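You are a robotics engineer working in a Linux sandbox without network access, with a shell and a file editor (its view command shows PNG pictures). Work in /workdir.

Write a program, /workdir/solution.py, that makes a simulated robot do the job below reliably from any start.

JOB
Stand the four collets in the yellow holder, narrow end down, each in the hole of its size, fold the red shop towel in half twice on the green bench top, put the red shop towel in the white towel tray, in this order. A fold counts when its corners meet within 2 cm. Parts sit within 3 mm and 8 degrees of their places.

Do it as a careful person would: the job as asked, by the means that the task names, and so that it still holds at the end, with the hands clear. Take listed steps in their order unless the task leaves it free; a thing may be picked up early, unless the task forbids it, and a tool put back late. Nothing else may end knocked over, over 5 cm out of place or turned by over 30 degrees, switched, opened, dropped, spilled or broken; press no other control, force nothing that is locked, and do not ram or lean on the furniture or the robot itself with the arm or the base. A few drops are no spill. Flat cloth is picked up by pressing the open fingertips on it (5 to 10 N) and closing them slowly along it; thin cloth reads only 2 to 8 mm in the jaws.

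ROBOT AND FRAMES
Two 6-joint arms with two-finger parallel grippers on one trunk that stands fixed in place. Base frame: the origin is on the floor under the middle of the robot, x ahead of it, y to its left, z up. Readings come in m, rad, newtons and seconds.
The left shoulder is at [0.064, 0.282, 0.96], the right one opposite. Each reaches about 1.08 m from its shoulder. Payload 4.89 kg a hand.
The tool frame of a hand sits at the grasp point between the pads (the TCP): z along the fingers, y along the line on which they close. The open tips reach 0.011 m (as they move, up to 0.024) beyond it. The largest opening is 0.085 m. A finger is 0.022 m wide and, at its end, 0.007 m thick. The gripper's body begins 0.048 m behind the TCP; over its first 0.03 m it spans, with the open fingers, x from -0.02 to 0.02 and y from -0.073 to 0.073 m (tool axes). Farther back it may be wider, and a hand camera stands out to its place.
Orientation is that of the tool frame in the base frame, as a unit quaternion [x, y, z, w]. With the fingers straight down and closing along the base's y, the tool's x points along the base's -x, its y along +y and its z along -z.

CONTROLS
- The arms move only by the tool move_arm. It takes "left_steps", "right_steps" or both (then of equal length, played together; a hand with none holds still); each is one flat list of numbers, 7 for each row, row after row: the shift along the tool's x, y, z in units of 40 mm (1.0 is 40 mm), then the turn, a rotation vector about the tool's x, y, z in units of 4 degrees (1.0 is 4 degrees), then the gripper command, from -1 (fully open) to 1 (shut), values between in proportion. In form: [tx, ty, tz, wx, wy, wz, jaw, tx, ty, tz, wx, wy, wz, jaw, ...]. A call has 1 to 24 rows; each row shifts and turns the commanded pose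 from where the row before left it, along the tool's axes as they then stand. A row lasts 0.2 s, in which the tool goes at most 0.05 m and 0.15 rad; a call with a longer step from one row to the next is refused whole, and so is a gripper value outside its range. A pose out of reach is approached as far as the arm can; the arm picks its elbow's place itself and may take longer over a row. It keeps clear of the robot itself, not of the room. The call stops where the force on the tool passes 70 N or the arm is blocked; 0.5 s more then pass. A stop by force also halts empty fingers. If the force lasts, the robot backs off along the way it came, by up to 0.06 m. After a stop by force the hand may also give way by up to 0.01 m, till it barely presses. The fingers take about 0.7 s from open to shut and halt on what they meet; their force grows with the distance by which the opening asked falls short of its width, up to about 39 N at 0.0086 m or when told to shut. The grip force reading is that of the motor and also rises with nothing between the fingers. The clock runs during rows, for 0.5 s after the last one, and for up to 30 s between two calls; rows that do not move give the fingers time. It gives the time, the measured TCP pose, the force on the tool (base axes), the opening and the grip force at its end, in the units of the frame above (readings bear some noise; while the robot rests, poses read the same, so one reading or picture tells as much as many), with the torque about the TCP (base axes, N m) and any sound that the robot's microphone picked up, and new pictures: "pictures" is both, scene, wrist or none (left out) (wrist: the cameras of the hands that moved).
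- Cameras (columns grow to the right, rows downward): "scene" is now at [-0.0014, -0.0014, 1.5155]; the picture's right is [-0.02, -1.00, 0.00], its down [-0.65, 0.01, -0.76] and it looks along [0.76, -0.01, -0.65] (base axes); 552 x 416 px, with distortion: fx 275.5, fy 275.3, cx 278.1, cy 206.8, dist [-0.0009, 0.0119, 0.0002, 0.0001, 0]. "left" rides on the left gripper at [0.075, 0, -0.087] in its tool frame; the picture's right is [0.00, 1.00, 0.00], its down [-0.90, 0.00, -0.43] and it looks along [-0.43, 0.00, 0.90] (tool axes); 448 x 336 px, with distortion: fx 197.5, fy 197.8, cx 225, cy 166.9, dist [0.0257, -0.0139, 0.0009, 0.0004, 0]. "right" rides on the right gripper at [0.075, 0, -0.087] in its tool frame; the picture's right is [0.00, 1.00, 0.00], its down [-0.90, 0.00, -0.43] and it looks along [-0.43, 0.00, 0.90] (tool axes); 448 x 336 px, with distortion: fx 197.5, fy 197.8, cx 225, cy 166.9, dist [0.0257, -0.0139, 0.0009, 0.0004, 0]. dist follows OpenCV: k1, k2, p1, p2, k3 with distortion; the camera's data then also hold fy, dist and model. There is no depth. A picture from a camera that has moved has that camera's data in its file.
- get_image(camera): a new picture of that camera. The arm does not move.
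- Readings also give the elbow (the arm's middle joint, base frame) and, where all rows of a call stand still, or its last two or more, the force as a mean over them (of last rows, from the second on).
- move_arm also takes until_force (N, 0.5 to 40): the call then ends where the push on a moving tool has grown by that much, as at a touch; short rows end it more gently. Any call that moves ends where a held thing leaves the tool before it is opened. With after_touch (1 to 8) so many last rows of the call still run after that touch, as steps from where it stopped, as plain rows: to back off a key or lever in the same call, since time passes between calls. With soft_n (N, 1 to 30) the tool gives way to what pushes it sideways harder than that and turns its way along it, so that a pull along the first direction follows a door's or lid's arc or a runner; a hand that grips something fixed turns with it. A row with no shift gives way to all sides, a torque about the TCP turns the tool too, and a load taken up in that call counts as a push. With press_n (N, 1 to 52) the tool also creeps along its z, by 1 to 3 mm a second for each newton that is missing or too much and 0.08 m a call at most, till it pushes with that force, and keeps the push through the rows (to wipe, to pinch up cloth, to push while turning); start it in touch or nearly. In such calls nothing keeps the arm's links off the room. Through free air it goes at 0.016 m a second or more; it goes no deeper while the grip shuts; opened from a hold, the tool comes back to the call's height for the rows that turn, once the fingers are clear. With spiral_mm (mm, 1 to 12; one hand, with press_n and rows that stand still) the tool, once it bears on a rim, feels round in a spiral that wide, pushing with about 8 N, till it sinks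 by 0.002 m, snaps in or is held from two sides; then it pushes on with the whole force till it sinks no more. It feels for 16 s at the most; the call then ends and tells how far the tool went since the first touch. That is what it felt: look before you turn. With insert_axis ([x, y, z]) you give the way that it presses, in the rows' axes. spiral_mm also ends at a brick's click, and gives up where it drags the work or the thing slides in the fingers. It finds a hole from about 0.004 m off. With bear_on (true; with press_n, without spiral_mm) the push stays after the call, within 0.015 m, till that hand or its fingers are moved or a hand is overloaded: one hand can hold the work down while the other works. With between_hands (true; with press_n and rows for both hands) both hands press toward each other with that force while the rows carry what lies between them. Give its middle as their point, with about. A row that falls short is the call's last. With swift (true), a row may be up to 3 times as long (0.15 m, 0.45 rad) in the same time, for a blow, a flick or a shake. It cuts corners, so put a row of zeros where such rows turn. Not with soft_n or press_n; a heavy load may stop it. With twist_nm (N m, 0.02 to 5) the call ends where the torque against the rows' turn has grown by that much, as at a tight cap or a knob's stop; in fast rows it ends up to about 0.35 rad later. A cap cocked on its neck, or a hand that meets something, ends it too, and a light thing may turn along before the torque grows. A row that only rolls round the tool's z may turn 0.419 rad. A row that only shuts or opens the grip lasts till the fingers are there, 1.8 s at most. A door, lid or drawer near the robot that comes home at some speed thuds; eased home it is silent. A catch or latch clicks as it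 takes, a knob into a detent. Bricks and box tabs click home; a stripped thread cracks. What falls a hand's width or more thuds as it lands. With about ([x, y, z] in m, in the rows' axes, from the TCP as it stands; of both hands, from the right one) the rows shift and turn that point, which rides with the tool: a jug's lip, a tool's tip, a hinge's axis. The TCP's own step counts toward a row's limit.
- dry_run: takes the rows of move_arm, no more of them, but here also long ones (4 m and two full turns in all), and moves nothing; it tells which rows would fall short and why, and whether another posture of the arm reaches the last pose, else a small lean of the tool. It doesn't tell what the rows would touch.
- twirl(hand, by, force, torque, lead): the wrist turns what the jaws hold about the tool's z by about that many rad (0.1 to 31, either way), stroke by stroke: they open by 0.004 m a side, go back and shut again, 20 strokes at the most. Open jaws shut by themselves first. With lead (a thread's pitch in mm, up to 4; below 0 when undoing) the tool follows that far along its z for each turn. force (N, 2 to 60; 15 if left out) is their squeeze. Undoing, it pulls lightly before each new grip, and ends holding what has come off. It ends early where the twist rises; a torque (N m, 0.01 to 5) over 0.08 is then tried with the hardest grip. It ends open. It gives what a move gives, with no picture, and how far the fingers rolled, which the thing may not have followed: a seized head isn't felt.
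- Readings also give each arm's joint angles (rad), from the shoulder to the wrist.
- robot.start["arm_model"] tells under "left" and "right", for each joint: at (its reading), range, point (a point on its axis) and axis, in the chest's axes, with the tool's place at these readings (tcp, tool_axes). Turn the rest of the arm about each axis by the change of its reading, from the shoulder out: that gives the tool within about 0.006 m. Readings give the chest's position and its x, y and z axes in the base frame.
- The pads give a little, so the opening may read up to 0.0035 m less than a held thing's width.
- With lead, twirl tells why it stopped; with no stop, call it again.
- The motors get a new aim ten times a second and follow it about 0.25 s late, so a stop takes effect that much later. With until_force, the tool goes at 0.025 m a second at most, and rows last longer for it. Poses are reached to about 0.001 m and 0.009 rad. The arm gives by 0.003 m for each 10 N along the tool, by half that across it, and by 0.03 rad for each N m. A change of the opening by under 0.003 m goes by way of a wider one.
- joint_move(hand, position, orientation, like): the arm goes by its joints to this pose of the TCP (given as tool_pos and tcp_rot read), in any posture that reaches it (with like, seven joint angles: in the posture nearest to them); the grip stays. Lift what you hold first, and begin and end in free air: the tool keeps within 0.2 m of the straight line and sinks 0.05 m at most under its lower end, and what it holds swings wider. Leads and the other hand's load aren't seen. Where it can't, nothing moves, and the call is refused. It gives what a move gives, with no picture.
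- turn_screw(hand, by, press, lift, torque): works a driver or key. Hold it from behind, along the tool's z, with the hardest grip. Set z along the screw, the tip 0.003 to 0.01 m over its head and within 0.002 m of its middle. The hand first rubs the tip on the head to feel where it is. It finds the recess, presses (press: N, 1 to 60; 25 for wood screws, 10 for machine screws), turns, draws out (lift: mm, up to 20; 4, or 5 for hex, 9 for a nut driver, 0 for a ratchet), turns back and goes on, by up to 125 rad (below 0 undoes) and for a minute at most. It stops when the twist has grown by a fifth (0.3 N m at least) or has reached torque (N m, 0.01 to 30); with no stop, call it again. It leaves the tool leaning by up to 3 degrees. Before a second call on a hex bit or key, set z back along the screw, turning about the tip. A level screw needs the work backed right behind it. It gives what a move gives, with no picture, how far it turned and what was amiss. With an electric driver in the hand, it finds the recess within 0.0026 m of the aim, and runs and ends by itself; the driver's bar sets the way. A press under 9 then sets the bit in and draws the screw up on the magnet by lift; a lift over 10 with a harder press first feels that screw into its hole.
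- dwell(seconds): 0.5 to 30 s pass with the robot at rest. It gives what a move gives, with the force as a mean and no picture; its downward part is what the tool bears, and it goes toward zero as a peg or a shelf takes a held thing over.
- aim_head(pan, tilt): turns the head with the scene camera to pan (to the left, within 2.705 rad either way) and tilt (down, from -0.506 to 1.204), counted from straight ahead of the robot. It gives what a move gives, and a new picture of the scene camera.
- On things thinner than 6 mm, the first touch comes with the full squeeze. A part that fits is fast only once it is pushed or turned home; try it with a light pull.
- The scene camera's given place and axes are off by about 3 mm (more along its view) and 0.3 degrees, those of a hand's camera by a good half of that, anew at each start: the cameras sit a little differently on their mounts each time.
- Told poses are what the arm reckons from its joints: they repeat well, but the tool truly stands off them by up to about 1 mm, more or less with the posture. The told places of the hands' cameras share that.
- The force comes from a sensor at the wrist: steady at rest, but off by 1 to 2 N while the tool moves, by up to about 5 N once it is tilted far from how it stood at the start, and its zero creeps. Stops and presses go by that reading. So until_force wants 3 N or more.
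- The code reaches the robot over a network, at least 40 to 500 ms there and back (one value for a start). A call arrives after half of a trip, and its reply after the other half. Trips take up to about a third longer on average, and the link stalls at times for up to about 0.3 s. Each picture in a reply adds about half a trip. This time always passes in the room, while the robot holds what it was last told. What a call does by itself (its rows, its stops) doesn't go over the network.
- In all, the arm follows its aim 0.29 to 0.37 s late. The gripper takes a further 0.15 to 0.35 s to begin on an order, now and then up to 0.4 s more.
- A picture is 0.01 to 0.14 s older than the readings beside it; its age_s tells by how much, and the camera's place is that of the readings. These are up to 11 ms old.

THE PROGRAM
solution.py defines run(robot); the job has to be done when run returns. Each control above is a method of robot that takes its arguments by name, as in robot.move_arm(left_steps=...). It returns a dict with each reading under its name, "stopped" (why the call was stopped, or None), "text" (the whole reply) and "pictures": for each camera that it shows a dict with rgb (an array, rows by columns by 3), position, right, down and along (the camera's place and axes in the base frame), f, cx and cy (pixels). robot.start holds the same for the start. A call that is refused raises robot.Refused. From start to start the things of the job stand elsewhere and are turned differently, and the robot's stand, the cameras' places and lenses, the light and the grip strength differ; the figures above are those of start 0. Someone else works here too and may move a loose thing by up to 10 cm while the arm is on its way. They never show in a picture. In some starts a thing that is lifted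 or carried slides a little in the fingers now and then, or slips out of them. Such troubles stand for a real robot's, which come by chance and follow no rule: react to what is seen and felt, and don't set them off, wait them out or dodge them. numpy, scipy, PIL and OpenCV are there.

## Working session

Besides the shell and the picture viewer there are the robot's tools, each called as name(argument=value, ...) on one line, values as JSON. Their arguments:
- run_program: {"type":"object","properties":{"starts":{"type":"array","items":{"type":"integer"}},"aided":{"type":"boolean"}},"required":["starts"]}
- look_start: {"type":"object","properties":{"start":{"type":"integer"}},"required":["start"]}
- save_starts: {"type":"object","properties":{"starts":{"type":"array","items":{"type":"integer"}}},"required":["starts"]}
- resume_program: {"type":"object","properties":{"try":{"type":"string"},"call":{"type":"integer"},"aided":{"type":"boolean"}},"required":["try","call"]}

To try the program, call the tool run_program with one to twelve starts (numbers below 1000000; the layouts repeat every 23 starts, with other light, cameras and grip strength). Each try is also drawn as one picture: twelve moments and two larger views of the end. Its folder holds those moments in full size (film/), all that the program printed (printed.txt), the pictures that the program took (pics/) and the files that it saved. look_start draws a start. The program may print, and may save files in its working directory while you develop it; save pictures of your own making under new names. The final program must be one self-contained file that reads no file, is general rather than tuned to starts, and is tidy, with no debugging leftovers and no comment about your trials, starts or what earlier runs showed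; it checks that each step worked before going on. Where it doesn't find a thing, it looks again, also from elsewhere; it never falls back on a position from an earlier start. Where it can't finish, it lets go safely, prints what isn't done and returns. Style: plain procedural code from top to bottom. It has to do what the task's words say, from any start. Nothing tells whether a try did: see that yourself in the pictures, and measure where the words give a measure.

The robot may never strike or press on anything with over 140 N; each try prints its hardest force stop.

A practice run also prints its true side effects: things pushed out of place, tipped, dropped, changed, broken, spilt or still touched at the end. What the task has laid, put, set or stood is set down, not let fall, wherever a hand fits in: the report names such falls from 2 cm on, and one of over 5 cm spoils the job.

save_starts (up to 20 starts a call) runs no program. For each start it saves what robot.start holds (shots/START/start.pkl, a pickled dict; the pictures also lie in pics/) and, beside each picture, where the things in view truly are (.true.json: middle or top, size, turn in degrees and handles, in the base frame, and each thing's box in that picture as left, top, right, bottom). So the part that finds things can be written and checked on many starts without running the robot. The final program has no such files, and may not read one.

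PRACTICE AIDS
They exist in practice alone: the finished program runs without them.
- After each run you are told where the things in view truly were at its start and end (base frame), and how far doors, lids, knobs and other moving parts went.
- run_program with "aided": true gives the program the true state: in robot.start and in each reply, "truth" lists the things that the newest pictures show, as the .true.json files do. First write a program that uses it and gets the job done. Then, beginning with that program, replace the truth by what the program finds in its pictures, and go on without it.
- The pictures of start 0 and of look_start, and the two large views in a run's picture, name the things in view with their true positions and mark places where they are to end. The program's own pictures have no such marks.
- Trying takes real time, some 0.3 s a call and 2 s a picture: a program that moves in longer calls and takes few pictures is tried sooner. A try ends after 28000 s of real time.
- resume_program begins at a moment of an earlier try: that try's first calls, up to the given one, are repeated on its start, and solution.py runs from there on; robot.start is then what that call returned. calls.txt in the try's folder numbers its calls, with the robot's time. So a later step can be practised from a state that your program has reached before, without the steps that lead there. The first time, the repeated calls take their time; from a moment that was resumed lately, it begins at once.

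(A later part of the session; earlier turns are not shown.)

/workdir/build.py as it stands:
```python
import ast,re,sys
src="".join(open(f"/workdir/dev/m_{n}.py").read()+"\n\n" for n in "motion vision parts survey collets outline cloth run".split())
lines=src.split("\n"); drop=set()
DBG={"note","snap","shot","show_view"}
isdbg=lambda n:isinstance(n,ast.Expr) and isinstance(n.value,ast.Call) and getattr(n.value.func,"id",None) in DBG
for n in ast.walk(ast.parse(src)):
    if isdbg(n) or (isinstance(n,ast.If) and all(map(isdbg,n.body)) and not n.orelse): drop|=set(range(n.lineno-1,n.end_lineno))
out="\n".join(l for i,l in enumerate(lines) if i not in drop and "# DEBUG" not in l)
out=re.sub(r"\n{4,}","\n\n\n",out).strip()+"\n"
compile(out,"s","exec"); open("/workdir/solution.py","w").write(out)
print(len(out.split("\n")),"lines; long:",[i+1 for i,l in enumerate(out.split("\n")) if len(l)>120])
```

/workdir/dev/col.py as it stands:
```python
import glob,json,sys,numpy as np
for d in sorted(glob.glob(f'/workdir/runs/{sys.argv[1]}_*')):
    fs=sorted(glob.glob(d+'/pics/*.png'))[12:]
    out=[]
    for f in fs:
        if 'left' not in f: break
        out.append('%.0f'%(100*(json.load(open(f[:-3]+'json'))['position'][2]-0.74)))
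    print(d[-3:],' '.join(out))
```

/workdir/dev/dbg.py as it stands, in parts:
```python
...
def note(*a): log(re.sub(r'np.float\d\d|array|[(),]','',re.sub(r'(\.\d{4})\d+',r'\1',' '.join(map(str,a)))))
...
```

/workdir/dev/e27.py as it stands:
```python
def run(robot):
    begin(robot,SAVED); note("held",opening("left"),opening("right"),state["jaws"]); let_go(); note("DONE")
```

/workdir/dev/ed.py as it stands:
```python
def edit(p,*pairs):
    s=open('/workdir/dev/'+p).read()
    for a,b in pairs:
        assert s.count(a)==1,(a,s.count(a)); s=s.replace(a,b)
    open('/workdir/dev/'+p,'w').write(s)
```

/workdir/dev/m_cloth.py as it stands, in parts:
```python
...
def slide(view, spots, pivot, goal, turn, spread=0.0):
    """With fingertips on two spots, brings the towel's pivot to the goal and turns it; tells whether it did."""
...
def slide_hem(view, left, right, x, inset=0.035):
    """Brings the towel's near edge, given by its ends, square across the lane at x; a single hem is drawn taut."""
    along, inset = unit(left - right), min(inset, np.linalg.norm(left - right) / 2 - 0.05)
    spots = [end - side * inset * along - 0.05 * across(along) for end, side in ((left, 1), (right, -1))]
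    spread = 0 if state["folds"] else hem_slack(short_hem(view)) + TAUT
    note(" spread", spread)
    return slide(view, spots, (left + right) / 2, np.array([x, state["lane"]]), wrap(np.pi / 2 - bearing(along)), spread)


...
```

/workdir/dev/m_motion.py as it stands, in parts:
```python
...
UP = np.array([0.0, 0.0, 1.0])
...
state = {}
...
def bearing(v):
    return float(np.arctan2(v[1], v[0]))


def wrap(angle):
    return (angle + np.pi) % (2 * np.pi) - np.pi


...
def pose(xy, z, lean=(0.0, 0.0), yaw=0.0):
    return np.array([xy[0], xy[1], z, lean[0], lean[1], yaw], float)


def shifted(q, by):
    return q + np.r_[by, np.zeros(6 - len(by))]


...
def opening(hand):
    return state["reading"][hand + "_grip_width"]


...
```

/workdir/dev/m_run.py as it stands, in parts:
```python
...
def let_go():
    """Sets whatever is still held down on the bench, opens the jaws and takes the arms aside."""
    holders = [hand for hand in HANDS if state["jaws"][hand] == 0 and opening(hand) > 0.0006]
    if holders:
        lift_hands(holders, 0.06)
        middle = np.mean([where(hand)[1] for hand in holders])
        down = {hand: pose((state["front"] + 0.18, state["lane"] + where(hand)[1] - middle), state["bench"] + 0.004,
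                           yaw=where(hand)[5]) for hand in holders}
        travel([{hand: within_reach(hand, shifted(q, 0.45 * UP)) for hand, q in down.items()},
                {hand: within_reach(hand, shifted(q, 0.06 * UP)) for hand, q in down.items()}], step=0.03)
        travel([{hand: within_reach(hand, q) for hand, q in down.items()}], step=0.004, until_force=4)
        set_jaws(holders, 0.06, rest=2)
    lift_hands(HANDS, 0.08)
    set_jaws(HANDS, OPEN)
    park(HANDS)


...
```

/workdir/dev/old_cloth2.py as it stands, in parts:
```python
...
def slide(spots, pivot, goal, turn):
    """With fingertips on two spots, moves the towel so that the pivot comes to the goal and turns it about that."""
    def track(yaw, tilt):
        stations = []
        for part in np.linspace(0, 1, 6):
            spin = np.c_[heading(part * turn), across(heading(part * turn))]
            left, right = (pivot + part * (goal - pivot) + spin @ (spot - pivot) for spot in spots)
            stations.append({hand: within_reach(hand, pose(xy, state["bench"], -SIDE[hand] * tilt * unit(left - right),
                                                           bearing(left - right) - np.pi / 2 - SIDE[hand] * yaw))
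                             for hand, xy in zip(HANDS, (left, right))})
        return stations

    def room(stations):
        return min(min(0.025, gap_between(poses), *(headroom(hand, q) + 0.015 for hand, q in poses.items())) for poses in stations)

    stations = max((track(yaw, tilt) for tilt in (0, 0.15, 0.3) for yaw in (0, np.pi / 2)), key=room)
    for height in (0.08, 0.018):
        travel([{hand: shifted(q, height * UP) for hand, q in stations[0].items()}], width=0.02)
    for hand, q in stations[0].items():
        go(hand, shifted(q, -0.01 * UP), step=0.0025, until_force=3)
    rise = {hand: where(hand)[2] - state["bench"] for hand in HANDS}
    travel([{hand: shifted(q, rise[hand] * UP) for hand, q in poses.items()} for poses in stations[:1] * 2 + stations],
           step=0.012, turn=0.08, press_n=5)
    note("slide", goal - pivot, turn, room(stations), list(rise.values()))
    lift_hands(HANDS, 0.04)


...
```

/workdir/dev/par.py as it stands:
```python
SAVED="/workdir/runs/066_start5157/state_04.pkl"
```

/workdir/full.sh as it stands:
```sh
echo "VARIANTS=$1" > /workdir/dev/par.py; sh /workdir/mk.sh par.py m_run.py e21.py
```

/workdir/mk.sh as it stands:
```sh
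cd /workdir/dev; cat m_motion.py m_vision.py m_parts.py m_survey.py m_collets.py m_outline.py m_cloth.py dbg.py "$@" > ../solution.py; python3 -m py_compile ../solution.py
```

```bash
cd /workdir/dev && python3 - <<'E'
from ed import edit
edit('m_run.py',('''        down = {hand: pose((state["front"] + 0.18, state["lane"]''','''        depth, height = (0.18, 0.45) if state["towel in work"] else (0.06, 0.08)
        down = {hand: pose((state["front"] + depth, state["lane"]'''.replace('state["towel in work"]','opening(holders[0]) < 0.015')),
('shifted(q, 0.45 * UP)','shifted(q, height * UP)'))
edit('m_cloth.py',('''    return slide(view, spots, (left + right) / 2, np.array([x, state["lane"]]), wrap(np.pi / 2 - bearing(along)), spread)
''','''    turn = wrap(np.pi / 2 - bearing(along))
    return slide(view, spots, (left + right) / 2, np.array([x, state["lane"]]), turn, spread)
'''))
edit('e27.py',('note("held"','state["jaws"]["left"]=0; note("held"'))
E
cd ..; sh mk.sh par.py m_run.py e27.py
```

```text
(no output)
```

resume_program(try="066_start5157", call=38, aided=true)

```text
start 5157: the program ran to its end; ended at 94 s after 7 calls; force stops 0; side effects: none; picture: runs/074_start5157/film.png
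truly, at the start (base frame, m): large collet middle [0.929, 0.417, 0.763], turned 61.0 degrees; medium collet middle [0.966, 0.35, 0.76], turned 91.0 degrees; small collet middle [0.701, 0.311, 0.757], turned -153.0 degrees; tiny collet middle [0.849, 0.327, 0.756], turned -30.0 degrees; red shop towel middle [0.947, 0.004, 0.76], its own corners [[0.93, -0.048, 0.741], [1.032, -0.095, 0.777], [0.982, -0.041, 0.769], [0.861, 0.135, 0.741]], 25% lying open; green bench top top [0.97, -0.05, 0.74], turned -90.0 degrees; white towel tray top [0.783, -0.327, 0.744], turned -92.0 degrees; white towel tray middle [0.783, -0.327, 0.755], turned -92.0 degrees
truly, at the end (base frame, m): large collet middle [0.929, 0.417, 0.763], turned 61.0 degrees; medium collet middle [0.966, 0.35, 0.76], turned 91.0 degrees; small collet middle [0.701, 0.311, 0.757], turned -153.0 degrees; tiny collet middle [0.669, 0.003, 0.756], turned -75.0 degrees; red shop towel middle [0.947, 0.004, 0.76], its own corners [[0.93, -0.048, 0.741], [1.032, -0.095, 0.777], [0.982, -0.041, 0.769], [0.861, 0.135, 0.741]], 25% lying open; green bench top top [0.97, -0.05, 0.74], turned -90.0 degrees; white towel tray top [0.783, -0.327, 0.744], turned -92.0 degrees
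```

```bash
cd /workdir; python3 build.py; grep -n "note(\|snap(\|truth\|open(\|DEBUG" solution.py; python3 dev/col.py 057; for d in runs/057_*; do echo -n "${d#*start}:$(grep -c aim_head $d/calls.txt) "; done
```

```text
1614 lines; long: []
310 31 20 15 20 20 16 20 20 16 31 21 21 21 31 20 16 20 21 17 21 23 40
311 31 20 16 20 20 16 21 20 16 31 20 16 21 21 17 21 23 40
312 31 20 16 20 20 16 20 20 16 20 21 17 21 23 40
313 31 20 16 20 20 16 20 20 16 20 21 17 21 23 40
314 
315 31 20 16 20 20 16 20 20 16 21 21 16 21 23 40
316 31 23 19 31 21 21 21 31 21 21 21 31 20 16 20 20 16 20 20 16 20 21 16 21 23 40
317 31 31 20 15 20 15 11 14 20 16 21 21 17 21 23 40
318 31 20 16 21 20 16 20 20 16 31 15 10 14 21 17 21 23 40
319 31 20 15 20 20 16 31 21 21 21 31 20 16 14 10 31 21 21 21 31 21 21 21 31 20 16 20 20 16 20 20 16 20 23 40
320 31 20 16 20 20 16 20 20 16 21 21 16 21 23 40
321 31 31 20 16 20 20 16 20 19 14 19 21 16 21 23 40
2310:1 2311:1 2312:1 2313:1 2314:4 2315:1 2316:1 2317:1 2318:1 2319:1 2320:1 2321:1 
```

run_program(starts=[46000,46001,46002,46003,46004,46005,46006,46007,46008,46009,46010,46011])

```text
start 46000: the program ran to its end; ended at 550 s after 278 calls; force stops 0; side effects: none; picture: runs/075_start46000/film.png
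truly, at the start (base frame, m): large collet middle [0.672, 0.079, 0.763], turned 126.0 degrees; medium collet middle [0.766, 0.313, 0.76], turned 34.0 degrees; small collet middle [0.831, 0.218, 0.757], turned -157.0 degrees; tiny collet middle [0.978, 0.296, 0.756], turned 134.0 degrees; red shop towel middle [0.849, -0.184, 0.755], its own corners [[0.825, -0.226, 0.741], [0.932, -0.284, 0.773], [0.964, -0.197, 0.741], [0.773, -0.032, 0.741]], 32% lying open; green bench top top [0.97, -0.15, 0.74], turned -90.0 degrees; white towel tray top [0.87, -0.479, 0.744], turned -59.0 degrees
truly, at the end (base frame, m): large collet middle [0.876, 0.151, 0.769], turned 62.0 degrees; medium collet middle [0.821, 0.15, 0.766], turned 95.0 degrees; small collet middle [0.769, 0.15, 0.763], turned -171.0 degrees; tiny collet middle [0.722, 0.151, 0.762], turned 59.0 degrees; red shop towel middle [0.87, -0.483, 0.747], its own corners [[0.825, -0.596, 0.747], [0.827, -0.598, 0.748], [0.822, -0.594, 0.749], [0.828, -0.599, 0.745]], 27% lying open; green bench top top [0.97, -0.15, 0.74], turned -90.0 degrees; white towel tray top [0.87, -0.479, 0.744], turned -59.0 degrees
Done: the collets stand in the holder and the folded towel lies in the tray.

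start 46001: the program ran to its end; ended at 733 s after 372 calls; force stops 0; side effects: none; picture: runs/075_start46001/film.png
truly, at the start (base frame, m): large collet middle [0.742, 0.373, 0.763], turned -153.0 degrees; medium collet middle [0.937, 0.158, 0.76], turned -174.0 degrees; small collet middle [0.744, 0.462, 0.757], turned -78.0 degrees; tiny collet middle [0.67, 0.219, 0.756], turned 106.0 degrees; red shop towel middle [0.872, -0.086, 0.76], its own corners [[0.856, -0.143, 0.741], [0.96, -0.179, 0.777], [0.938, -0.047, 0.741], [0.765, 0.034, 0.741]], 29% lying open; white towel tray top [0.913, -0.442, 0.744], turned -68.0 degrees
truly, at the end (base frame, m): large collet middle [0.876, 0.25, 0.769], turned 159.0 degrees; medium collet middle [0.82, 0.25, 0.766], turned 130.0 degrees; small collet middle [0.768, 0.25, 0.763], turned -167.0 degrees; tiny collet middle [0.721, 0.249, 0.762], turned -135.0 degrees; red shop towel middle [0.909, -0.445, 0.747], its own corners [[0.847, -0.549, 0.747], [0.845, -0.55, 0.749], [0.842, -0.545, 0.75], [0.846, -0.55, 0.745]], 27% lying open; green bench top top [0.97, -0.05, 0.74], turned -90.0 degrees; white towel tray top [0.913, -0.442, 0.744], turned -68.0 degrees
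Done: the collets stand in the holder and the folded towel lies in the tray.

start 46002: the program ran to its end; ended at 551 s after 268 calls; force stops 0; side effects: none; picture: runs/075_start46002/film.png
truly, at the start (base frame, m): large collet middle [0.735, 0.329, 0.763], turned 173.0 degrees; medium collet middle [0.792, 0.28, 0.76], turned 0.0 degrees; small collet middle [0.981, 0.243, 0.757], turned 69.0 degrees; tiny collet middle [0.68, 0.241, 0.756], turned 36.0 degrees; red shop towel middle [0.838, -0.085, 0.759], its own corners [[0.827, -0.133, 0.741], [0.937, -0.163, 0.776], [0.943, -0.059, 0.741], [0.713, 0.004, 0.741]], 29% lying open; green bench top top [0.97, -0.1, 0.74], turned -90.0 degrees; white towel tray top [0.914, -0.459, 0.744], turned -72.0 degrees
truly, at the end (base frame, m): large collet middle [0.875, 0.2, 0.769], turned 128.0 degrees; medium collet middle [0.82, 0.201, 0.766], turned 90.0 degrees; small collet middle [0.768, 0.201, 0.763], turned 115.0 degrees; tiny collet middle [0.722, 0.199, 0.762], turned 22.0 degrees; red shop towel middle [0.909, -0.469, 0.747], its own corners [[0.839, -0.566, 0.747], [0.839, -0.567, 0.748], [0.835, -0.563, 0.749], [0.84, -0.57, 0.745]], 27% lying open; green bench top top [0.97, -0.1, 0.74], turned -90.0 degrees; white towel tray top [0.914, -0.459, 0.744], turned -72.0 degrees
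Done: the collets stand in the holder and the folded towel lies in the tray.

start 46003: the program ran to its end; ended at 540 s after 277 calls; force stops 0; side effects: none; picture: runs/075_start46003/film.png
truly, at the start (base frame, m): large collet middle [0.64, 0.268, 0.763], turned 144.0 degrees; medium collet middle [0.68, 0.47, 0.76], turned 31.0 degrees; small collet middle [0.866, 0.35, 0.757], turned 71.0 degrees; tiny collet middle [0.781, 0.49, 0.756], turned -66.0 degrees; red shop towel middle [0.887, 0.006, 0.758], its own corners [[0.89, -0.04, 0.741], [1.006, -0.044, 0.776], [1.001, 0.052, 0.741], [0.746, 0.094, 0.741]], 30% lying open; green bench top top [0.97, 0.0, 0.74], turned -90.0 degrees; white towel tray top [0.853, -0.293, 0.744], turned -106.0 degrees
truly, at the end (base frame, m): large collet middle [0.875, 0.3, 0.769], turned 137.0 degrees; medium collet middle [0.82, 0.301, 0.766], turned -13.0 degrees; small collet middle [0.768, 0.301, 0.763], turned 72.0 degrees; tiny collet middle [0.721, 0.301, 0.762], turned -72.0 degrees; red shop towel middle [0.846, -0.291, 0.748], its own corners [[0.736, -0.333, 0.747], [0.732, -0.336, 0.749], [0.732, -0.328, 0.749], [0.73, -0.335, 0.745]], 27% lying open; green bench top top [0.97, 0.0, 0.74], turned -90.0 degrees; white towel tray top [0.853, -0.293, 0.744], turned -106.0 degrees
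Done: the collets stand in the holder and the folded towel lies in the tray.

start 46004: the program ran to its end; ended at 564 s after 277 calls; force stops 0; side effects: none; picture: runs/075_start46004/film.png
truly, at the start (base frame, m): large collet middle [0.953, 0.338, 0.763], turned 123.0 degrees; medium collet middle [0.664, 0.223, 0.76], turned 88.0 degrees; small collet middle [0.686, 0.345, 0.757], turned -26.0 degrees; tiny collet middle [0.783, 0.458, 0.756], turned -26.0 degrees; red shop towel middle [0.886, 0.016, 0.758], its own corners [[0.871, -0.033, 0.741], [1.0, -0.046, 0.776], [0.964, 0.003, 0.741], [0.779, 0.11, 0.741]], 29% lying open; green bench top top [0.97, -0.05, 0.74], turned -90.0 degrees; white towel tray top [0.869, -0.45, 0.744], turned -85.0 degrees
truly, at the end (base frame, m): large collet middle [0.875, 0.251, 0.769], turned 78.0 degrees; medium collet middle [0.82, 0.249, 0.766], turned 132.0 degrees; small collet middle [0.769, 0.251, 0.763], turned -115.0 degrees; tiny collet middle [0.722, 0.251, 0.762], turned -86.0 degrees; red shop towel middle [0.864, -0.453, 0.747], its own corners [[0.773, -0.533, 0.747], [0.776, -0.535, 0.749], [0.771, -0.529, 0.752], [0.773, -0.535, 0.745]], 27% lying open; green bench top top [0.97, -0.05, 0.74], turned -90.0 degrees; white towel tray top [0.869, -0.45, 0.744], turned -85.0 degrees
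Done: the collets stand in the holder and the folded towel lies in the tray.

start 46005: the program ran to its end; ended at 602 s after 284 calls; force stops 0; side effects: none; picture: runs/075_start46005/film.png
truly, at the start (base frame, m): large collet middle [0.929, 0.417, 0.763], turned 61.0 degrees; medium collet middle [0.966, 0.35, 0.76], turned 91.0 degrees; small collet middle [0.701, 0.311, 0.757], turned -153.0 degrees; tiny collet middle [0.849, 0.327, 0.756], turned -30.0 degrees; red shop towel middle [0.947, 0.004, 0.76], its own corners [[0.93, -0.048, 0.741], [1.032, -0.095, 0.777], [0.982, -0.041, 0.769], [0.861, 0.135, 0.741]], 25% lying open; green bench top top [0.97, -0.05, 0.74], turned -90.0 degrees; white towel tray top [0.783, -0.327, 0.744], turned -92.0 degrees; white towel tray middle [0.783, -0.327, 0.755], turned -92.0 degrees
truly, at the end (base frame, m): large collet middle [0.876, 0.25, 0.769], turned 58.0 degrees; medium collet middle [0.819, 0.249, 0.766], turned 151.0 degrees; small collet middle [0.768, 0.25, 0.763], turned -108.0 degrees; tiny collet middle [0.722, 0.249, 0.762], turned -90.0 degrees; red shop towel middle [0.778, -0.332, 0.747], its own corners [[0.678, -0.398, 0.747], [0.682, -0.403, 0.748], [0.676, -0.397, 0.749], [0.678, -0.402, 0.745]], 28% lying open; green bench top top [0.97, -0.05, 0.74], turned -90.0 degrees; white towel tray top [0.783, -0.327, 0.744], turned -92.0 degrees
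Done: the collets stand in the holder and the folded towel lies in the tray.

start 46006: the program ran to its end; ended at 567 s after 280 calls; force stops 0; side effects: none; picture: runs/075_start46006/film.png
truly, at the start (base frame, m): large collet middle [0.862, 0.478, 0.763], turned 27.0 degrees; medium collet middle [1.032, 0.371, 0.76], turned -126.0 degrees; small collet middle [0.884, 0.402, 0.757], turned -5.0 degrees; tiny collet middle [0.652, 0.474, 0.756], turned 75.0 degrees; red shop towel middle [0.865, 0.14, 0.757], its own corners [[0.844, 0.086, 0.741], [0.946, 0.037, 0.776], [0.953, 0.147, 0.741], [0.765, 0.281, 0.741]], 30% lying open; green bench top top [0.97, 0.05, 0.74], turned -90.0 degrees; white towel tray top [0.812, -0.343, 0.744], turned -85.0 degrees
truly, at the end (base frame, m): large collet middle [0.875, 0.349, 0.769], turned 26.0 degrees; medium collet middle [0.819, 0.35, 0.766], turned -173.0 degrees; small collet middle [0.767, 0.35, 0.763], turned -6.0 degrees; tiny collet middle [0.721, 0.349, 0.762], turned 75.0 degrees; red shop towel middle [0.809, -0.347, 0.747], its own corners [[0.716, -0.421, 0.747], [0.718, -0.428, 0.748], [0.714, -0.418, 0.749], [0.715, -0.425, 0.745]], 27% lying open; green bench top top [0.97, 0.05, 0.74], turned -90.0 degrees; white towel tray top [0.812, -0.343, 0.744], turned -85.0 degrees
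Done: the collets stand in the holder and the folded towel lies in the tray.

start 46007: the program ran to its end; ended at 625 s after 277 calls; force stops 0; side effects: none; picture: runs/075_start46007/film.png
truly, at the start (base frame, m): large collet middle [0.839, 0.342, 0.763], turned -156.0 degrees; medium collet middle [0.758, 0.455, 0.76], turned 174.0 degrees; small collet middle [0.936, 0.439, 0.757], turned -10.0 degrees; tiny collet middle [0.648, 0.173, 0.756], turned -96.0 degrees; red shop towel middle [0.866, -0.075, 0.758], its own corners [[0.829, -0.118, 0.741], [0.923, -0.191, 0.776], [0.961, -0.076, 0.741], [0.785, 0.058, 0.741]], 29% lying open; green bench top top [0.97, -0.05, 0.74], turned -90.0 degrees; white towel tray top [0.909, -0.429, 0.744], turned -109.0 degrees
truly, at the end (base frame, m): large collet middle [0.876, 0.251, 0.769], turned 159.0 degrees; medium collet middle [0.821, 0.251, 0.766], turned 114.0 degrees; small collet middle [0.769, 0.251, 0.763], turned -100.0 degrees; tiny collet middle [0.722, 0.251, 0.762], turned -156.0 degrees; red shop towel middle [0.904, -0.429, 0.747], its own corners [[0.789, -0.465, 0.747], [0.789, -0.469, 0.748], [0.788, -0.461, 0.752], [0.788, -0.467, 0.745]], 27% lying open; green bench top top [0.97, -0.05, 0.74], turned -90.0 degrees; white towel tray top [0.909, -0.429, 0.744], turned -109.0 degrees
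Done: the collets stand in the holder and the folded towel lies in the tray.

start 46008: the program ran to its end; ended at 596 s after 277 calls; force stops 0; side effects: none; picture: runs/075_start46008/film.png
truly, at the start (base frame, m): large collet middle [0.677, 0.367, 0.763], turned 39.0 degrees; medium collet middle [0.729, 0.215, 0.76], turned 24.0 degrees; small collet middle [0.808, 0.223, 0.757], turned 10.0 degrees; tiny collet middle [0.957, 0.249, 0.756], turned -8.0 degrees; red shop towel middle [0.945, -0.097, 0.758], its own corners [[0.952, -0.149, 0.741], [1.063, -0.152, 0.776], [0.997, -0.083, 0.741], [0.791, -0.042, 0.741]], 27% lying open; green bench top top [0.97, -0.15, 0.74], turned -90.0 degrees; white towel tray top [0.787, -0.479, 0.744], turned -90.0 degrees; white towel tray middle [0.787, -0.479, 0.755], turned -90.0 degrees
truly, at the end (base frame, m): large collet middle [0.876, 0.151, 0.769], turned -6.0 degrees; medium collet middle [0.82, 0.149, 0.766], turned 174.0 degrees; small collet middle [0.769, 0.15, 0.763], turned 25.0 degrees; tiny collet middle [0.723, 0.15, 0.762], turned -69.0 degrees; red shop towel middle [0.781, -0.483, 0.747], its own corners [[0.682, -0.554, 0.747], [0.684, -0.555, 0.748], [0.682, -0.548, 0.75], [0.681, -0.557, 0.745]], 27% lying open; green bench top top [0.97, -0.15, 0.74], turned -90.0 degrees; white towel tray top [0.787, -0.479, 0.744], turned -90.0 degrees; white towel tray middle [0.787, -0.479, 0.755], turned -90.0 degrees
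Done: the collets stand in the holder and the folded towel lies in the tray.

start 46009: the program ran to its end; ended at 976 s after 407 calls; force stops 0; side effects: none; picture: runs/075_start46009/film.png
truly, at the start (base frame, m): large collet middle [0.827, 0.424, 0.763], turned 132.0 degrees; medium collet middle [0.733, 0.582, 0.76], turned -113.0 degrees; small collet middle [0.661, 0.385, 0.757], turned 69.0 degrees; tiny collet middle [0.981, 0.372, 0.756], turned 125.0 degrees; red shop towel middle [0.878, 0.044, 0.757], its own corners [[0.86, -0.007, 0.741], [0.94, -0.068, 0.753], [0.976, 0.08, 0.741], [0.827, 0.178, 0.741]], 33% lying open; green bench top top [0.97, 0.05, 0.74], turned -90.0 degrees; white towel tray top [0.851, -0.362, 0.744], turned -84.0 degrees
truly, at the end (base frame, m): large collet middle [0.827, 0.424, 0.763], turned 132.0 degrees; medium collet middle [0.733, 0.582, 0.76], turned -113.0 degrees; small collet middle [0.661, 0.385, 0.757], turned 69.0 degrees; tiny collet middle [0.922, 0.356, 0.75], turned 161.0 degrees; red shop towel middle [0.878, 0.044, 0.757], its own corners [[0.86, -0.007, 0.741], [0.94, -0.068, 0.753], [0.976, 0.08, 0.741], [0.827, 0.178, 0.741]], 33% lying open; white towel tray top [0.851, -0.362, 0.744], turned -84.0 degrees
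Not done: stand the collets in the holder; fold the towel twice and put it in the tray (the collets do not stay in their holes).

start 46010: the program ran to its end; ended at 702 s after 346 calls; force stops 0; side effects: none; picture: runs/075_start46010/film.png
truly, at the start (base frame, m): large collet middle [0.852, 0.279, 0.763], turned -111.0 degrees; medium collet middle [0.66, 0.256, 0.76], turned -62.0 degrees; small collet middle [0.785, 0.278, 0.757], turned -123.0 degrees; tiny collet middle [0.96, 0.277, 0.756], turned 104.0 degrees; red shop towel middle [0.831, -0.068, 0.759], its own corners [[0.799, -0.115, 0.741], [0.881, -0.175, 0.762], [0.924, -0.108, 0.741], [0.775, 0.039, 0.741]], 28% lying open; green bench top top [0.97, -0.1, 0.74], turned -90.0 degrees; white towel tray top [0.814, -0.477, 0.744], turned -99.0 degrees
truly, at the end (base frame, m): large collet middle [0.876, 0.2, 0.769], turned -66.0 degrees; medium collet middle [0.819, 0.199, 0.766], turned 13.0 degrees; small collet middle [0.767, 0.2, 0.763], turned -123.0 degrees; tiny collet middle [0.721, 0.2, 0.762], turned 32.0 degrees; red shop towel middle [0.81, -0.481, 0.749], its own corners [[0.699, -0.538, 0.745], [0.7, -0.528, 0.749], [0.699, -0.53, 0.747], [0.714, -0.547, 0.749]], 27% lying open; green bench top top [0.97, -0.1, 0.74], turned -90.0 degrees; white towel tray top [0.814, -0.477, 0.744], turned -99.0 degrees; white towel tray middle [0.814, -0.477, 0.755], turned -99.0 degrees
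Done: the collets stand in the holder and the folded towel lies in the tray.

start 46011: the program ran to its end; ended at 578 s after 278 calls; force stops 0; side effects: none; picture: runs/075_start46011/film.png
truly, at the start (base frame, m): large collet middle [0.909, 0.33, 0.763], turned 59.0 degrees; medium collet middle [0.836, 0.376, 0.76], turned 121.0 degrees; small collet middle [0.801, 0.317, 0.757], turned 170.0 degrees; tiny collet middle [0.668, 0.4, 0.756], turned -8.0 degrees; red shop towel middle [0.848, -0.044, 0.757], its own corners [[0.829, -0.102, 0.741], [0.929, -0.153, 0.776], [0.929, -0.051, 0.741], [0.777, 0.004, 0.744]], 29% lying open; green bench top top [0.97, -0.05, 0.74], turned -90.0 degrees; white towel tray top [0.918, -0.455, 0.744], turned -66.0 degrees
truly, at the end (base frame, m): large collet middle [0.876, 0.249, 0.769], turned 29.0 degrees; medium collet middle [0.82, 0.251, 0.766], turned 62.0 degrees; small collet middle [0.768, 0.249, 0.763], turned -70.0 degrees; tiny collet middle [0.722, 0.25, 0.762], turned -69.0 degrees; red shop towel middle [0.915, -0.46, 0.747], its own corners [[0.863, -0.569, 0.747], [0.858, -0.569, 0.748], [0.855, -0.565, 0.752], [0.864, -0.57, 0.745]], 27% lying open; green bench top top [0.97, -0.05, 0.74], turned -90.0 degrees; white towel tray top [0.918, -0.455, 0.744], turned -66.0 degrees
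Done: the collets stand in the holder and the folded towel lies in the tray.
```

```bash
cd /workdir; ls runs | tail -15; ls runs/075_start46009 runs/075_start46009/pics | head -120; cat runs/075_start46009/printed.txt
```

```text
072_start5157
073_start5157
074_start5157
075_start46000
075_start46001
075_start46002
075_start46003
075_start46004
075_start46005
075_start46006
075_start46007
075_start46008
075_start46009
075_start46010
075_start46011
runs/075_start46009:
calls.txt
film
film.png
pics
printed.txt
solution.py

runs/075_start46009/pics:
000_left.json
000_left.png
000_right.json
000_right.png
000_scene.json
000_scene.png
002_scene.json
002_scene.png
004_left.json
004_left.png
014_left.json
014_left.png
017_left.json
017_left.png
021_left.json
021_left.png
023_left.json
023_left.png
029_right.json
029_right.png
032_right.json
032_right.png
036_right.json
036_right.png
040_left.json
040_left.png
042_left.json
042_left.png
045_left.json
045_left.png
047_left.json
047_left.png
059_left.json
059_left.png
062_left.json
062_left.png
064_left.json
064_left.png
067_left.json
067_left.png
082_left.json
082_left.png
084_left.json
084_left.png
087_left.json
087_left.png
089_left.json
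089_left.png
100_left.json
100_left.png
103_left.json
103_left.png
105_left.json
105_left.png
108_left.json
108_left.png
118_left.json
118_left.png
121_left.json
121_left.png
123_left.json
123_left.png
125_left.json
125_left.png
136_left.json
136_left.png
138_left.json
138_left.png
140_left.json
140_left.png
143_left.json
143_left.png
153_left.json
153_left.png
155_left.json
155_left.png
157_left.json
157_left.png
160_left.json
160_left.png
172_left.json
172_left.png
175_left.json
175_left.png
177_left.json
177_left.png
179_left.json
179_left.png
189_left.json
189_left.png
191_left.json
191_left.png
194_left.json
194_left.png
196_left.json
196_left.png
208_left.json
208_left.png
210_left.json
210_left.png
213_left.json
213_left.png
215_left.json
215_left.png
225_left.json
225_left.png
227_left.json
227_left.png
229_left.json
229_left.png
231_left.json
Not done: stand the collets in the holder; fold the towel twice and put it in the tray (the collets do not stay in their holes).
```

```bash
cd /workdir; cat dev/m_collets.py
```

```text
# ---------------------------------------------------------------- step 1: the collets
# A collet's place is its middle and its axis, which points to the wide end. A hold on it is the
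# slant of the fingers against that axis, the point on the axis that they cross, and how far past it they reach.

def upright(kind, top):
    return top - COLLETS[kind]["length"] / 2 * UP, UP


def seat_top(kind):
    return np.r_[state["holes"][kind][:2], state["bench"] + HOLE_FLOOR + COLLETS[kind]["length"]]


def is_seated(pic, kind):
    top = bore_near(pic, kind, seat_top(kind), 0.005)
    return top is not None and np.linalg.norm(top - seat_top(kind)) < 0.003


def standing_top(pics, kind, spot):
    """The top of such a collet standing near the spot, at the height on which the pictures agree, or None."""
    level = state["bench"] + COLLETS[kind]["length"]
    bores = [bore_near(pic, kind, np.r_[spot[:2], level], 0.025) for pic in pics]
    if any(bore is None for bore in bores):
        return None
    tops = min((np.array([np.r_[on_plane(pic, project(pic, bore), z)[0], z] for pic, bore in zip(pics, bores)])
                for z in level + np.arange(0, 0.03, 0.002)), key=lambda tops: tops.std(0).sum())
    return tops.mean(0) if tops.std(0).sum() < 0.003 else None


def inspect_spot(kinds, spot):
    """Looks at the spot from three sides and notes which of the collets is there and how it lies."""
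    pics = []
    for yaw in (-2.1, 0, 2.1):
        go("left", eye_pose("left", spot, 0.1, yaw), width=OPEN, rest=1)
        pics.append(picture("left"))
    for kind in kinds:
        top = standing_top(pics, kind, spot)
        place = None if top is None else upright(kind, top)
        if place is None and np.linalg.norm(spot[:2] - state["holes"][kind][:2]) < 0.06:
            place = cocked_collet(pics, kind)
        if place is not None:
            state["collets"][kind] = place
            return
    fits = {kind: fit_collet(pics, kind, spot - 0.005 * UP) for kind in kinds}
    kind = max(kinds, key=lambda kind: fits[kind][0] * COLLETS[kind]["width"] * COLLETS[kind]["length"])
    note(" fit", kind, float(fits[kind][0]), fits)
    if fits[kind][0] > 0.18:
        state["collets"][kind] = fits[kind][1:]


def search_collets(kinds):
    """Sweeps the left hand's camera over the bench round the holder until the collets named are seen."""
    known = state["collets"]
    for offset in itertools.product((0.03, 0.18, -0.1), (0.14, -0.02, 0.28, -0.16, -0.3)):
        q = eye_pose("left", state["holder"]["middle"] + offset, 0.2, -np.pi / 2)
        if not reaches("left", q):
            continue
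        go("left", q, width=OPEN, rest=1)
        pic = picture("left")
        for _, kind, top in standing_collets(pic):
            if kind in kinds and kind not in known and outside_box(state["holder"], top) > -0.003:
                known[kind] = upright(kind, top)
        for spot in steel_spots(pic)[:3]:
            strayed = [kind for kind in COLLETS if kind in state["met"] and kind not in known]
            if strayed:
                inspect_spot(strayed, spot)
        state["met"] |= set(known)
        if all(kind in known for kind in kinds):
            return True
    state["met"] |= set(kinds)
    return False


def droop(axis, yaw):
    """The lean that fingers have at this yaw when they point along a collet towards its narrow end."""
    return bearing([axis[2], -axis[:2] @ heading(yaw)])


def holding(place, yaw, hold):
    (middle, axis), (slant, point, past) = place, hold
    q = pose(middle, middle[2], wrap(slant + droop(axis, yaw)) * heading(yaw), yaw)
    return shifted(q, point * axis + past * axes(q)[:, 2])


def grip_cost(q, width):
    lean = np.linalg.norm(q[3:5])
    if lean > 1.3 or not all(reaches("left", shifted(q, z * UP)) for z in (0, 0.07)) or headroom("left", q) < 0.003:
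        return np.inf
    return 200 * max(0.012 - finger_room(q, width, state["obstacles"]), 0) + lean + lean ** 2 + 0.1 * abs(q[5])


def ways_to_pick(kind):
    """Cost, yaw and hold of each way to take the collet as it lies, the best first."""
    (middle, axis), length = state["collets"][kind], COLLETS[kind]["length"]
    point = 0.25 * length * (axis[2] > -0.8)
    yaws = YAWS if abs(axis[2]) > 0.95 else [np.clip(bearing(way * axis), -2.75, 2.75) for way in (1, -1)]
    ways = []
    for yaw, lean in itertools.product(yaws, np.arange(-11, 9) * 0.1):
        if axis[2] > 0.95:
            room = 0.75 * length + HOLE_FLOOR - HOLDER_HEIGHT - 0.0025
        else:
            room = middle[2] + point * axis[2] - state["bench"] - 0.001
        past = min((room - 0.011 * abs(np.sin(lean))) / np.cos(lean), 0.013)
        hold = (lean - droop(axis, yaw), point, past)
        cost = grip_cost(holding((middle, axis), yaw, hold), COLLETS[kind]["width"] + 0.016)
        if past > 0.002 and cost < np.inf:
            ways.append((cost, yaw, hold))
    return sorted(ways)


def best_way_to_set(kind, place, hold):
    poses = [holding(place, yaw, hold) for yaw in YAWS]
    return min(((grip_cost(q, COLLETS[kind]["width"] + 0.008), q) for q in poses), key=lambda way: way[0])


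def holds_collet(kind):
    return 0.7 < opening("left") / COLLETS[kind]["width"] < 1.12


def release_collet(kind):
    set_jaws(["left"], COLLETS[kind]["width"] + 0.008, rest=2)
    q = where("left")
    back = shifted(q, -0.025 * axes(q)[:, 2] + 0.005 * UP)
    go("left", back, step=0.015)
    go("left", pose(back, max(back[2] + 0.04, state["bench"] + 0.09), back[3:5], back[5]), width=OPEN, rest=1)


def pick_collet(kind, yaw, hold):
    """Grips the collet, a standing one after two close looks; tells whether it is held."""
    (middle, axis), collet = state["collets"][kind], COLLETS[kind]
    stands = abs(axis[2]) > 0.95
    q = holding((middle, axis), yaw, hold)
    go("left", shifted(q, 0.075 * UP), width=OPEN, rest=1)
    if stands:
        top = bore_near(picture("left"), kind, middle + collet["length"] / 2 * UP, 0.012)
        if top is None:
            return False
        q = holding((upright(kind, top)[0], axis), yaw, hold)
    go("left", shifted(q, 0.032 * UP), step=0.015, width=collet["width"] + 0.016, rest=1)
    if not stands or bore_near(picture("left"), kind, top, 0.003) is not None:
        go("left", q, step=0.005, until_force=5)
        if where("left")[2] - q[2] < hold[2] + 0.002:
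            set_jaws(["left"], collet["width"] + 0.002)
            squeeze(["left"])
            note(" grip", opening("left"), state["reading"]["left_grip_force"], force("left"))
            if holds_collet(kind):
                return True
    release_collet(kind)
    return False


def carry_collet(kind, q, above):
    """Takes the held collet low and round the others to so far above the pose; tells whether it is still held."""
    here = where("left")
    others = np.array([[*middle[:2], 0.55 * COLLETS[other]["length"]] for other, (middle, _) in state["collets"].items()
                       if other != kind] + [[*hole[:2], 0] for other, hole in state["holes"].items() if other != kind])
    routes = []
    for via in (here[:2] + q[:2]) / 2 + lattice(0.2, 0.02)[:, :2]:
        path = np.vstack([np.linspace(here[:2], via, 30), np.linspace(via, q[:2], 30)])
        gaps = np.linalg.norm(path[:, None] - others[:, :2], axis=2) - others[:, 2] - COLLETS[kind]["width"] / 2
        tight = (gaps.min(0) < np.minimum(0.012, gaps[[0, -1]].min(0) - 0.001)).any() or via[0] < state["front"] + 0.04
        routes.append((np.linalg.norm(np.diff(path, axis=0), axis=1).sum() + tight, tight, tuple(via)))
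    _, tight, via = min(routes)
    hurdle = COLLETS["large"]["length"] if tight or np.linalg.norm(q[3:5]) > 0.7 else HOLDER_HEIGHT
    level = max(here[2] + hurdle + CLEARANCE, q[2] + above)
    middle = pose(via, level, ((here + q) / 2)[3:5], (here[5] + q[5]) / 2)
    go("left", shifted(here, (level - here[2]) * UP), within_reach("left", middle), shifted(q, (level - q[2]) * UP),
       shifted(q, above * UP), step=0.02, rest=1)
    return holds_collet(kind) and np.linalg.norm(where("left")[:2] - q[:2]) < 0.003


def set_down(kind, q):
    """Lowers the held collet onto the bench at the pose and lets go of it."""
    if carry_collet(kind, q, 0.02):
        go("left", shifted(q, -0.008 * UP), step=0.003, until_force=4)
    release_collet(kind)


def seat_collet(kind):
    """Takes the upright collet and lowers it into its hole; gives its new place where that is known."""
    ways = ways_to_pick(kind)
    if not ways:
        raise Stuck(f"cannot reach the {kind} collet")
    _, yaw, hold = ways[0]
    note("pick", kind, state["collets"][kind][0], ways[0])
    if not pick_collet(kind, yaw, hold):
        return None
    if opening("left") < 0.91 * COLLETS[kind]["width"]:
        release_collet(kind)
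        return state["collets"][kind][0], -UP
    seat = upright(kind, seat_top(kind))
    _, q = best_way_to_set(kind, seat, hold)
    arrived = carry_collet(kind, q, HOLDER_HEIGHT - HOLE_FLOOR + CLEARANCE)
    if arrived:
        go("left", shifted(q, -0.006 * UP), step=0.003, until_force=5)
        note(" down", where("left") - q, force("left"), opening("left"))
        if where("left")[2] > q[2] + 0.008 and holds_collet(kind):
            go("left", where("left"), rest=2, press_n=8, spiral_mm=6, insert_axis=(axes(q).T @ -UP).tolist())
            note(" spiral", where("left") - q, force("left"))
        if where("left")[2] > q[2] + 0.011 and holds_collet(kind):
            set_down(kind, holding(state["collets"][kind], yaw, hold))
            return None
    release_collet(kind)
    return seat if arrived and is_seated(picture("left"), kind) else None


def right_collet(kind):
    """Stands a fallen collet up on a bare part of the bench; one that is upside down is first laid on its side."""
    spots = cells_of(cv2.erode(state["bare"].astype(np.uint8), disc(0.07)))[::40]
    room = np.linalg.norm(spots[:, None] - state["obstacles"][:, :2], axis=2).min(1)
    far = np.linalg.norm(spots - state["holder"]["middle"] - [0, 0.2], axis=1)
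    spot = spots[np.argmin(far - 3 * np.minimum(room, 0.12))]
    skin, _ = collet_skin(kind)
    plans, tilts = [], (0, 1.45, -1.45, 2.1, -2.1)
    for (cost, yaw, hold), tilt, turn in itertools.product(ways_to_pick(kind)[:200], tilts, YAWS[::2]):
        rot = Rotation.from_euler("yz", [tilt, turn]).as_matrix()
        place = (np.r_[spot, state["bench"] - (skin @ rot[2]).min()], rot[:, 2])
        q = holding(place, turn, hold)
        cost += grip_cost(q, COLLETS[kind]["width"] + 0.008) + 4 * min(abs(tilt), 1.5)
        plans.append((cost, yaw, hold, tuple(q)))
    cost, yaw, hold, q = min(plans, default=[np.inf] * 4)
    note("right", kind, state["collets"][kind], cost, yaw, hold, np.array(q))
    if cost == np.inf:
        raise Stuck(f"cannot get hold of the fallen {kind} collet")
    if pick_collet(kind, yaw, hold):
        set_down(kind, np.array(q))


def unseated_collets():
    """Looks down on the holder; gives the collets that are not in their holes, and forgets their places."""
    go("left", eye_pose("left", state["holder"]["middle"], 0.12, -np.pi / 2), width=OPEN, rest=1)
    pic = picture("left")
    missing = [kind for kind in COLLETS if not is_seated(pic, kind)]
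    for kind in missing:
        del state["collets"][kind]
    return missing


def seat_collets(waiting):
    known = state["collets"]
    for _ in range(24):
        if not waiting:
            note_obstacles()
            return
        kind = waiting[0]
        if kind not in known and not search_collets([kind]):
            raise Stuck(f"cannot find the {kind} collet")
        note_obstacles(but=kind)
        place = seat_collet(kind) if known[kind][1][2] > 0.95 else right_collet(kind)
        del known[kind]
        if place is not None:
            known[kind] = place
            if place[1][2] > 0:
                waiting.remove(kind)
        waiting = waiting or unseated_collets()
    raise Stuck("the collets do not stay in their holes")


def stand_collets():
    search_collets(COLLETS)
    seat_collets(list(COLLETS))
```

View /workdir/runs/075_start46009/film.png

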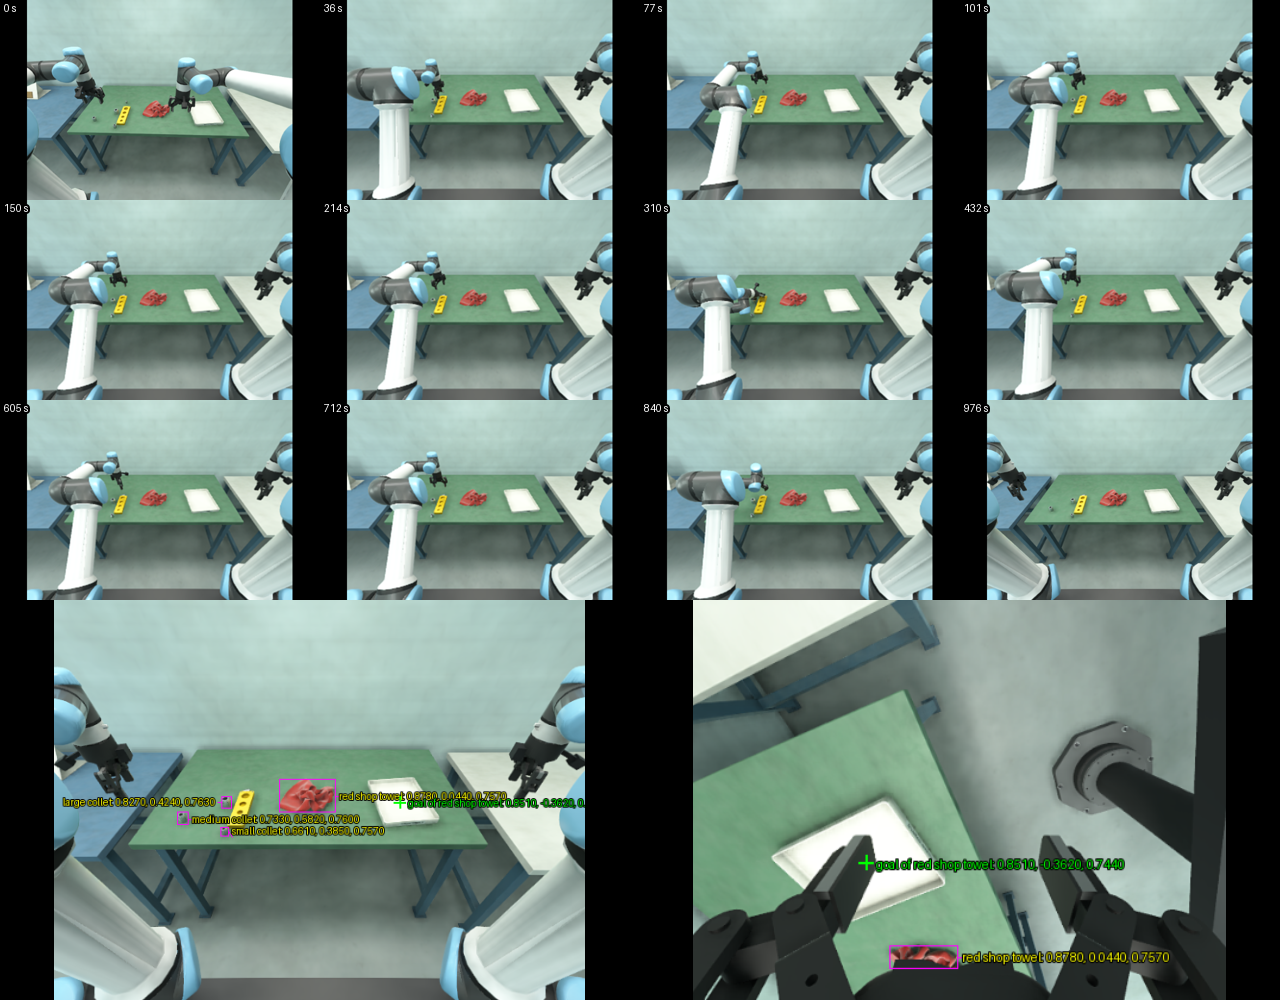

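```bash
cd /workdir; head -70 runs/075_start46009/calls.txt | cut -c1-260; python3 - <<'E'
from PIL import Image
import glob
fs=sorted(glob.glob('runs/075_start46009/pics/*_left.png'))
print(len(fs))
fs=fs[1:17]
W=Image.new('RGB',(448*4,336*4))
from PIL import ImageDraw
for i,f in enumerate(fs):
    im=Image.open(f).convert('RGB'); ImageDraw.Draw(im).text((4,4),f[-12:],fill=(255,255,0)); W.paste(im,(448*(i%4),336*(i//4)))
W.save('v/a.png')
E
```

```text
1 3.2 s move_arm
2 4.5 s aim_head
3 8.1 s move_arm
4 8.4 s get_image
5 10.8 s move_arm
6 15.2 s move_arm
7 16.6 s move_arm
8 18.2 s move_arm
9 21.8 s move_arm
10 25.3 s move_arm
11 25.7 s get_image
12 27.9 s move_arm
13 28.2 s get_image
14 32.3 s move_arm
15 35.9 s move_arm
16 36.3 s get_image
17 38.3 s move_arm
18 38.7 s get_image
19 42.0 s move_arm
20 46.4 s move_arm
21 50.6 s move_arm
22 51.0 s get_image
23 55.9 s move_arm
24 56.2 s get_image
25 60.0 s move_arm
26 63.6 s move_arm
27 63.9 s get_image
28 66.9 s move_arm
29 69.4 s move_arm
30 69.7 s get_image
31 72.1 s move_arm
32 72.5 s get_image
33 76.7 s move_arm
34 77.1 s get_image
35 79.0 s move_arm
36 79.3 s get_image
37 81.8 s move_arm
38 83.5 s move_arm
39 85.7 s move_arm
40 88.7 s move_arm
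41 90.9 s move_arm
42 92.3 s move_arm
43 94.3 s move_arm
44 98.2 s move_arm
45 98.5 s get_image
46 101.0 s move_arm
47 101.3 s get_image
48 106.1 s move_arm
49 106.4 s get_image
50 111.2 s move_arm
51 111.5 s get_image
52 118.3 s move_arm
53 123.9 s move_arm
54 125.7 s move_arm
55 128.0 s move_arm
56 129.8 s move_arm
57 131.7 s move_arm
58 133.9 s move_arm
59 135.3 s move_arm
60 137.4 s move_arm
61 141.9 s move_arm
62 142.2 s get_image
63 144.8 s move_arm
64 145.1 s get_image
65 149.9 s move_arm
66 150.2 s get_image
67 154.9 s move_arm
68 155.2 s get_image
69 159.2 s move_arm
70 161.0 s move_arm
102
```

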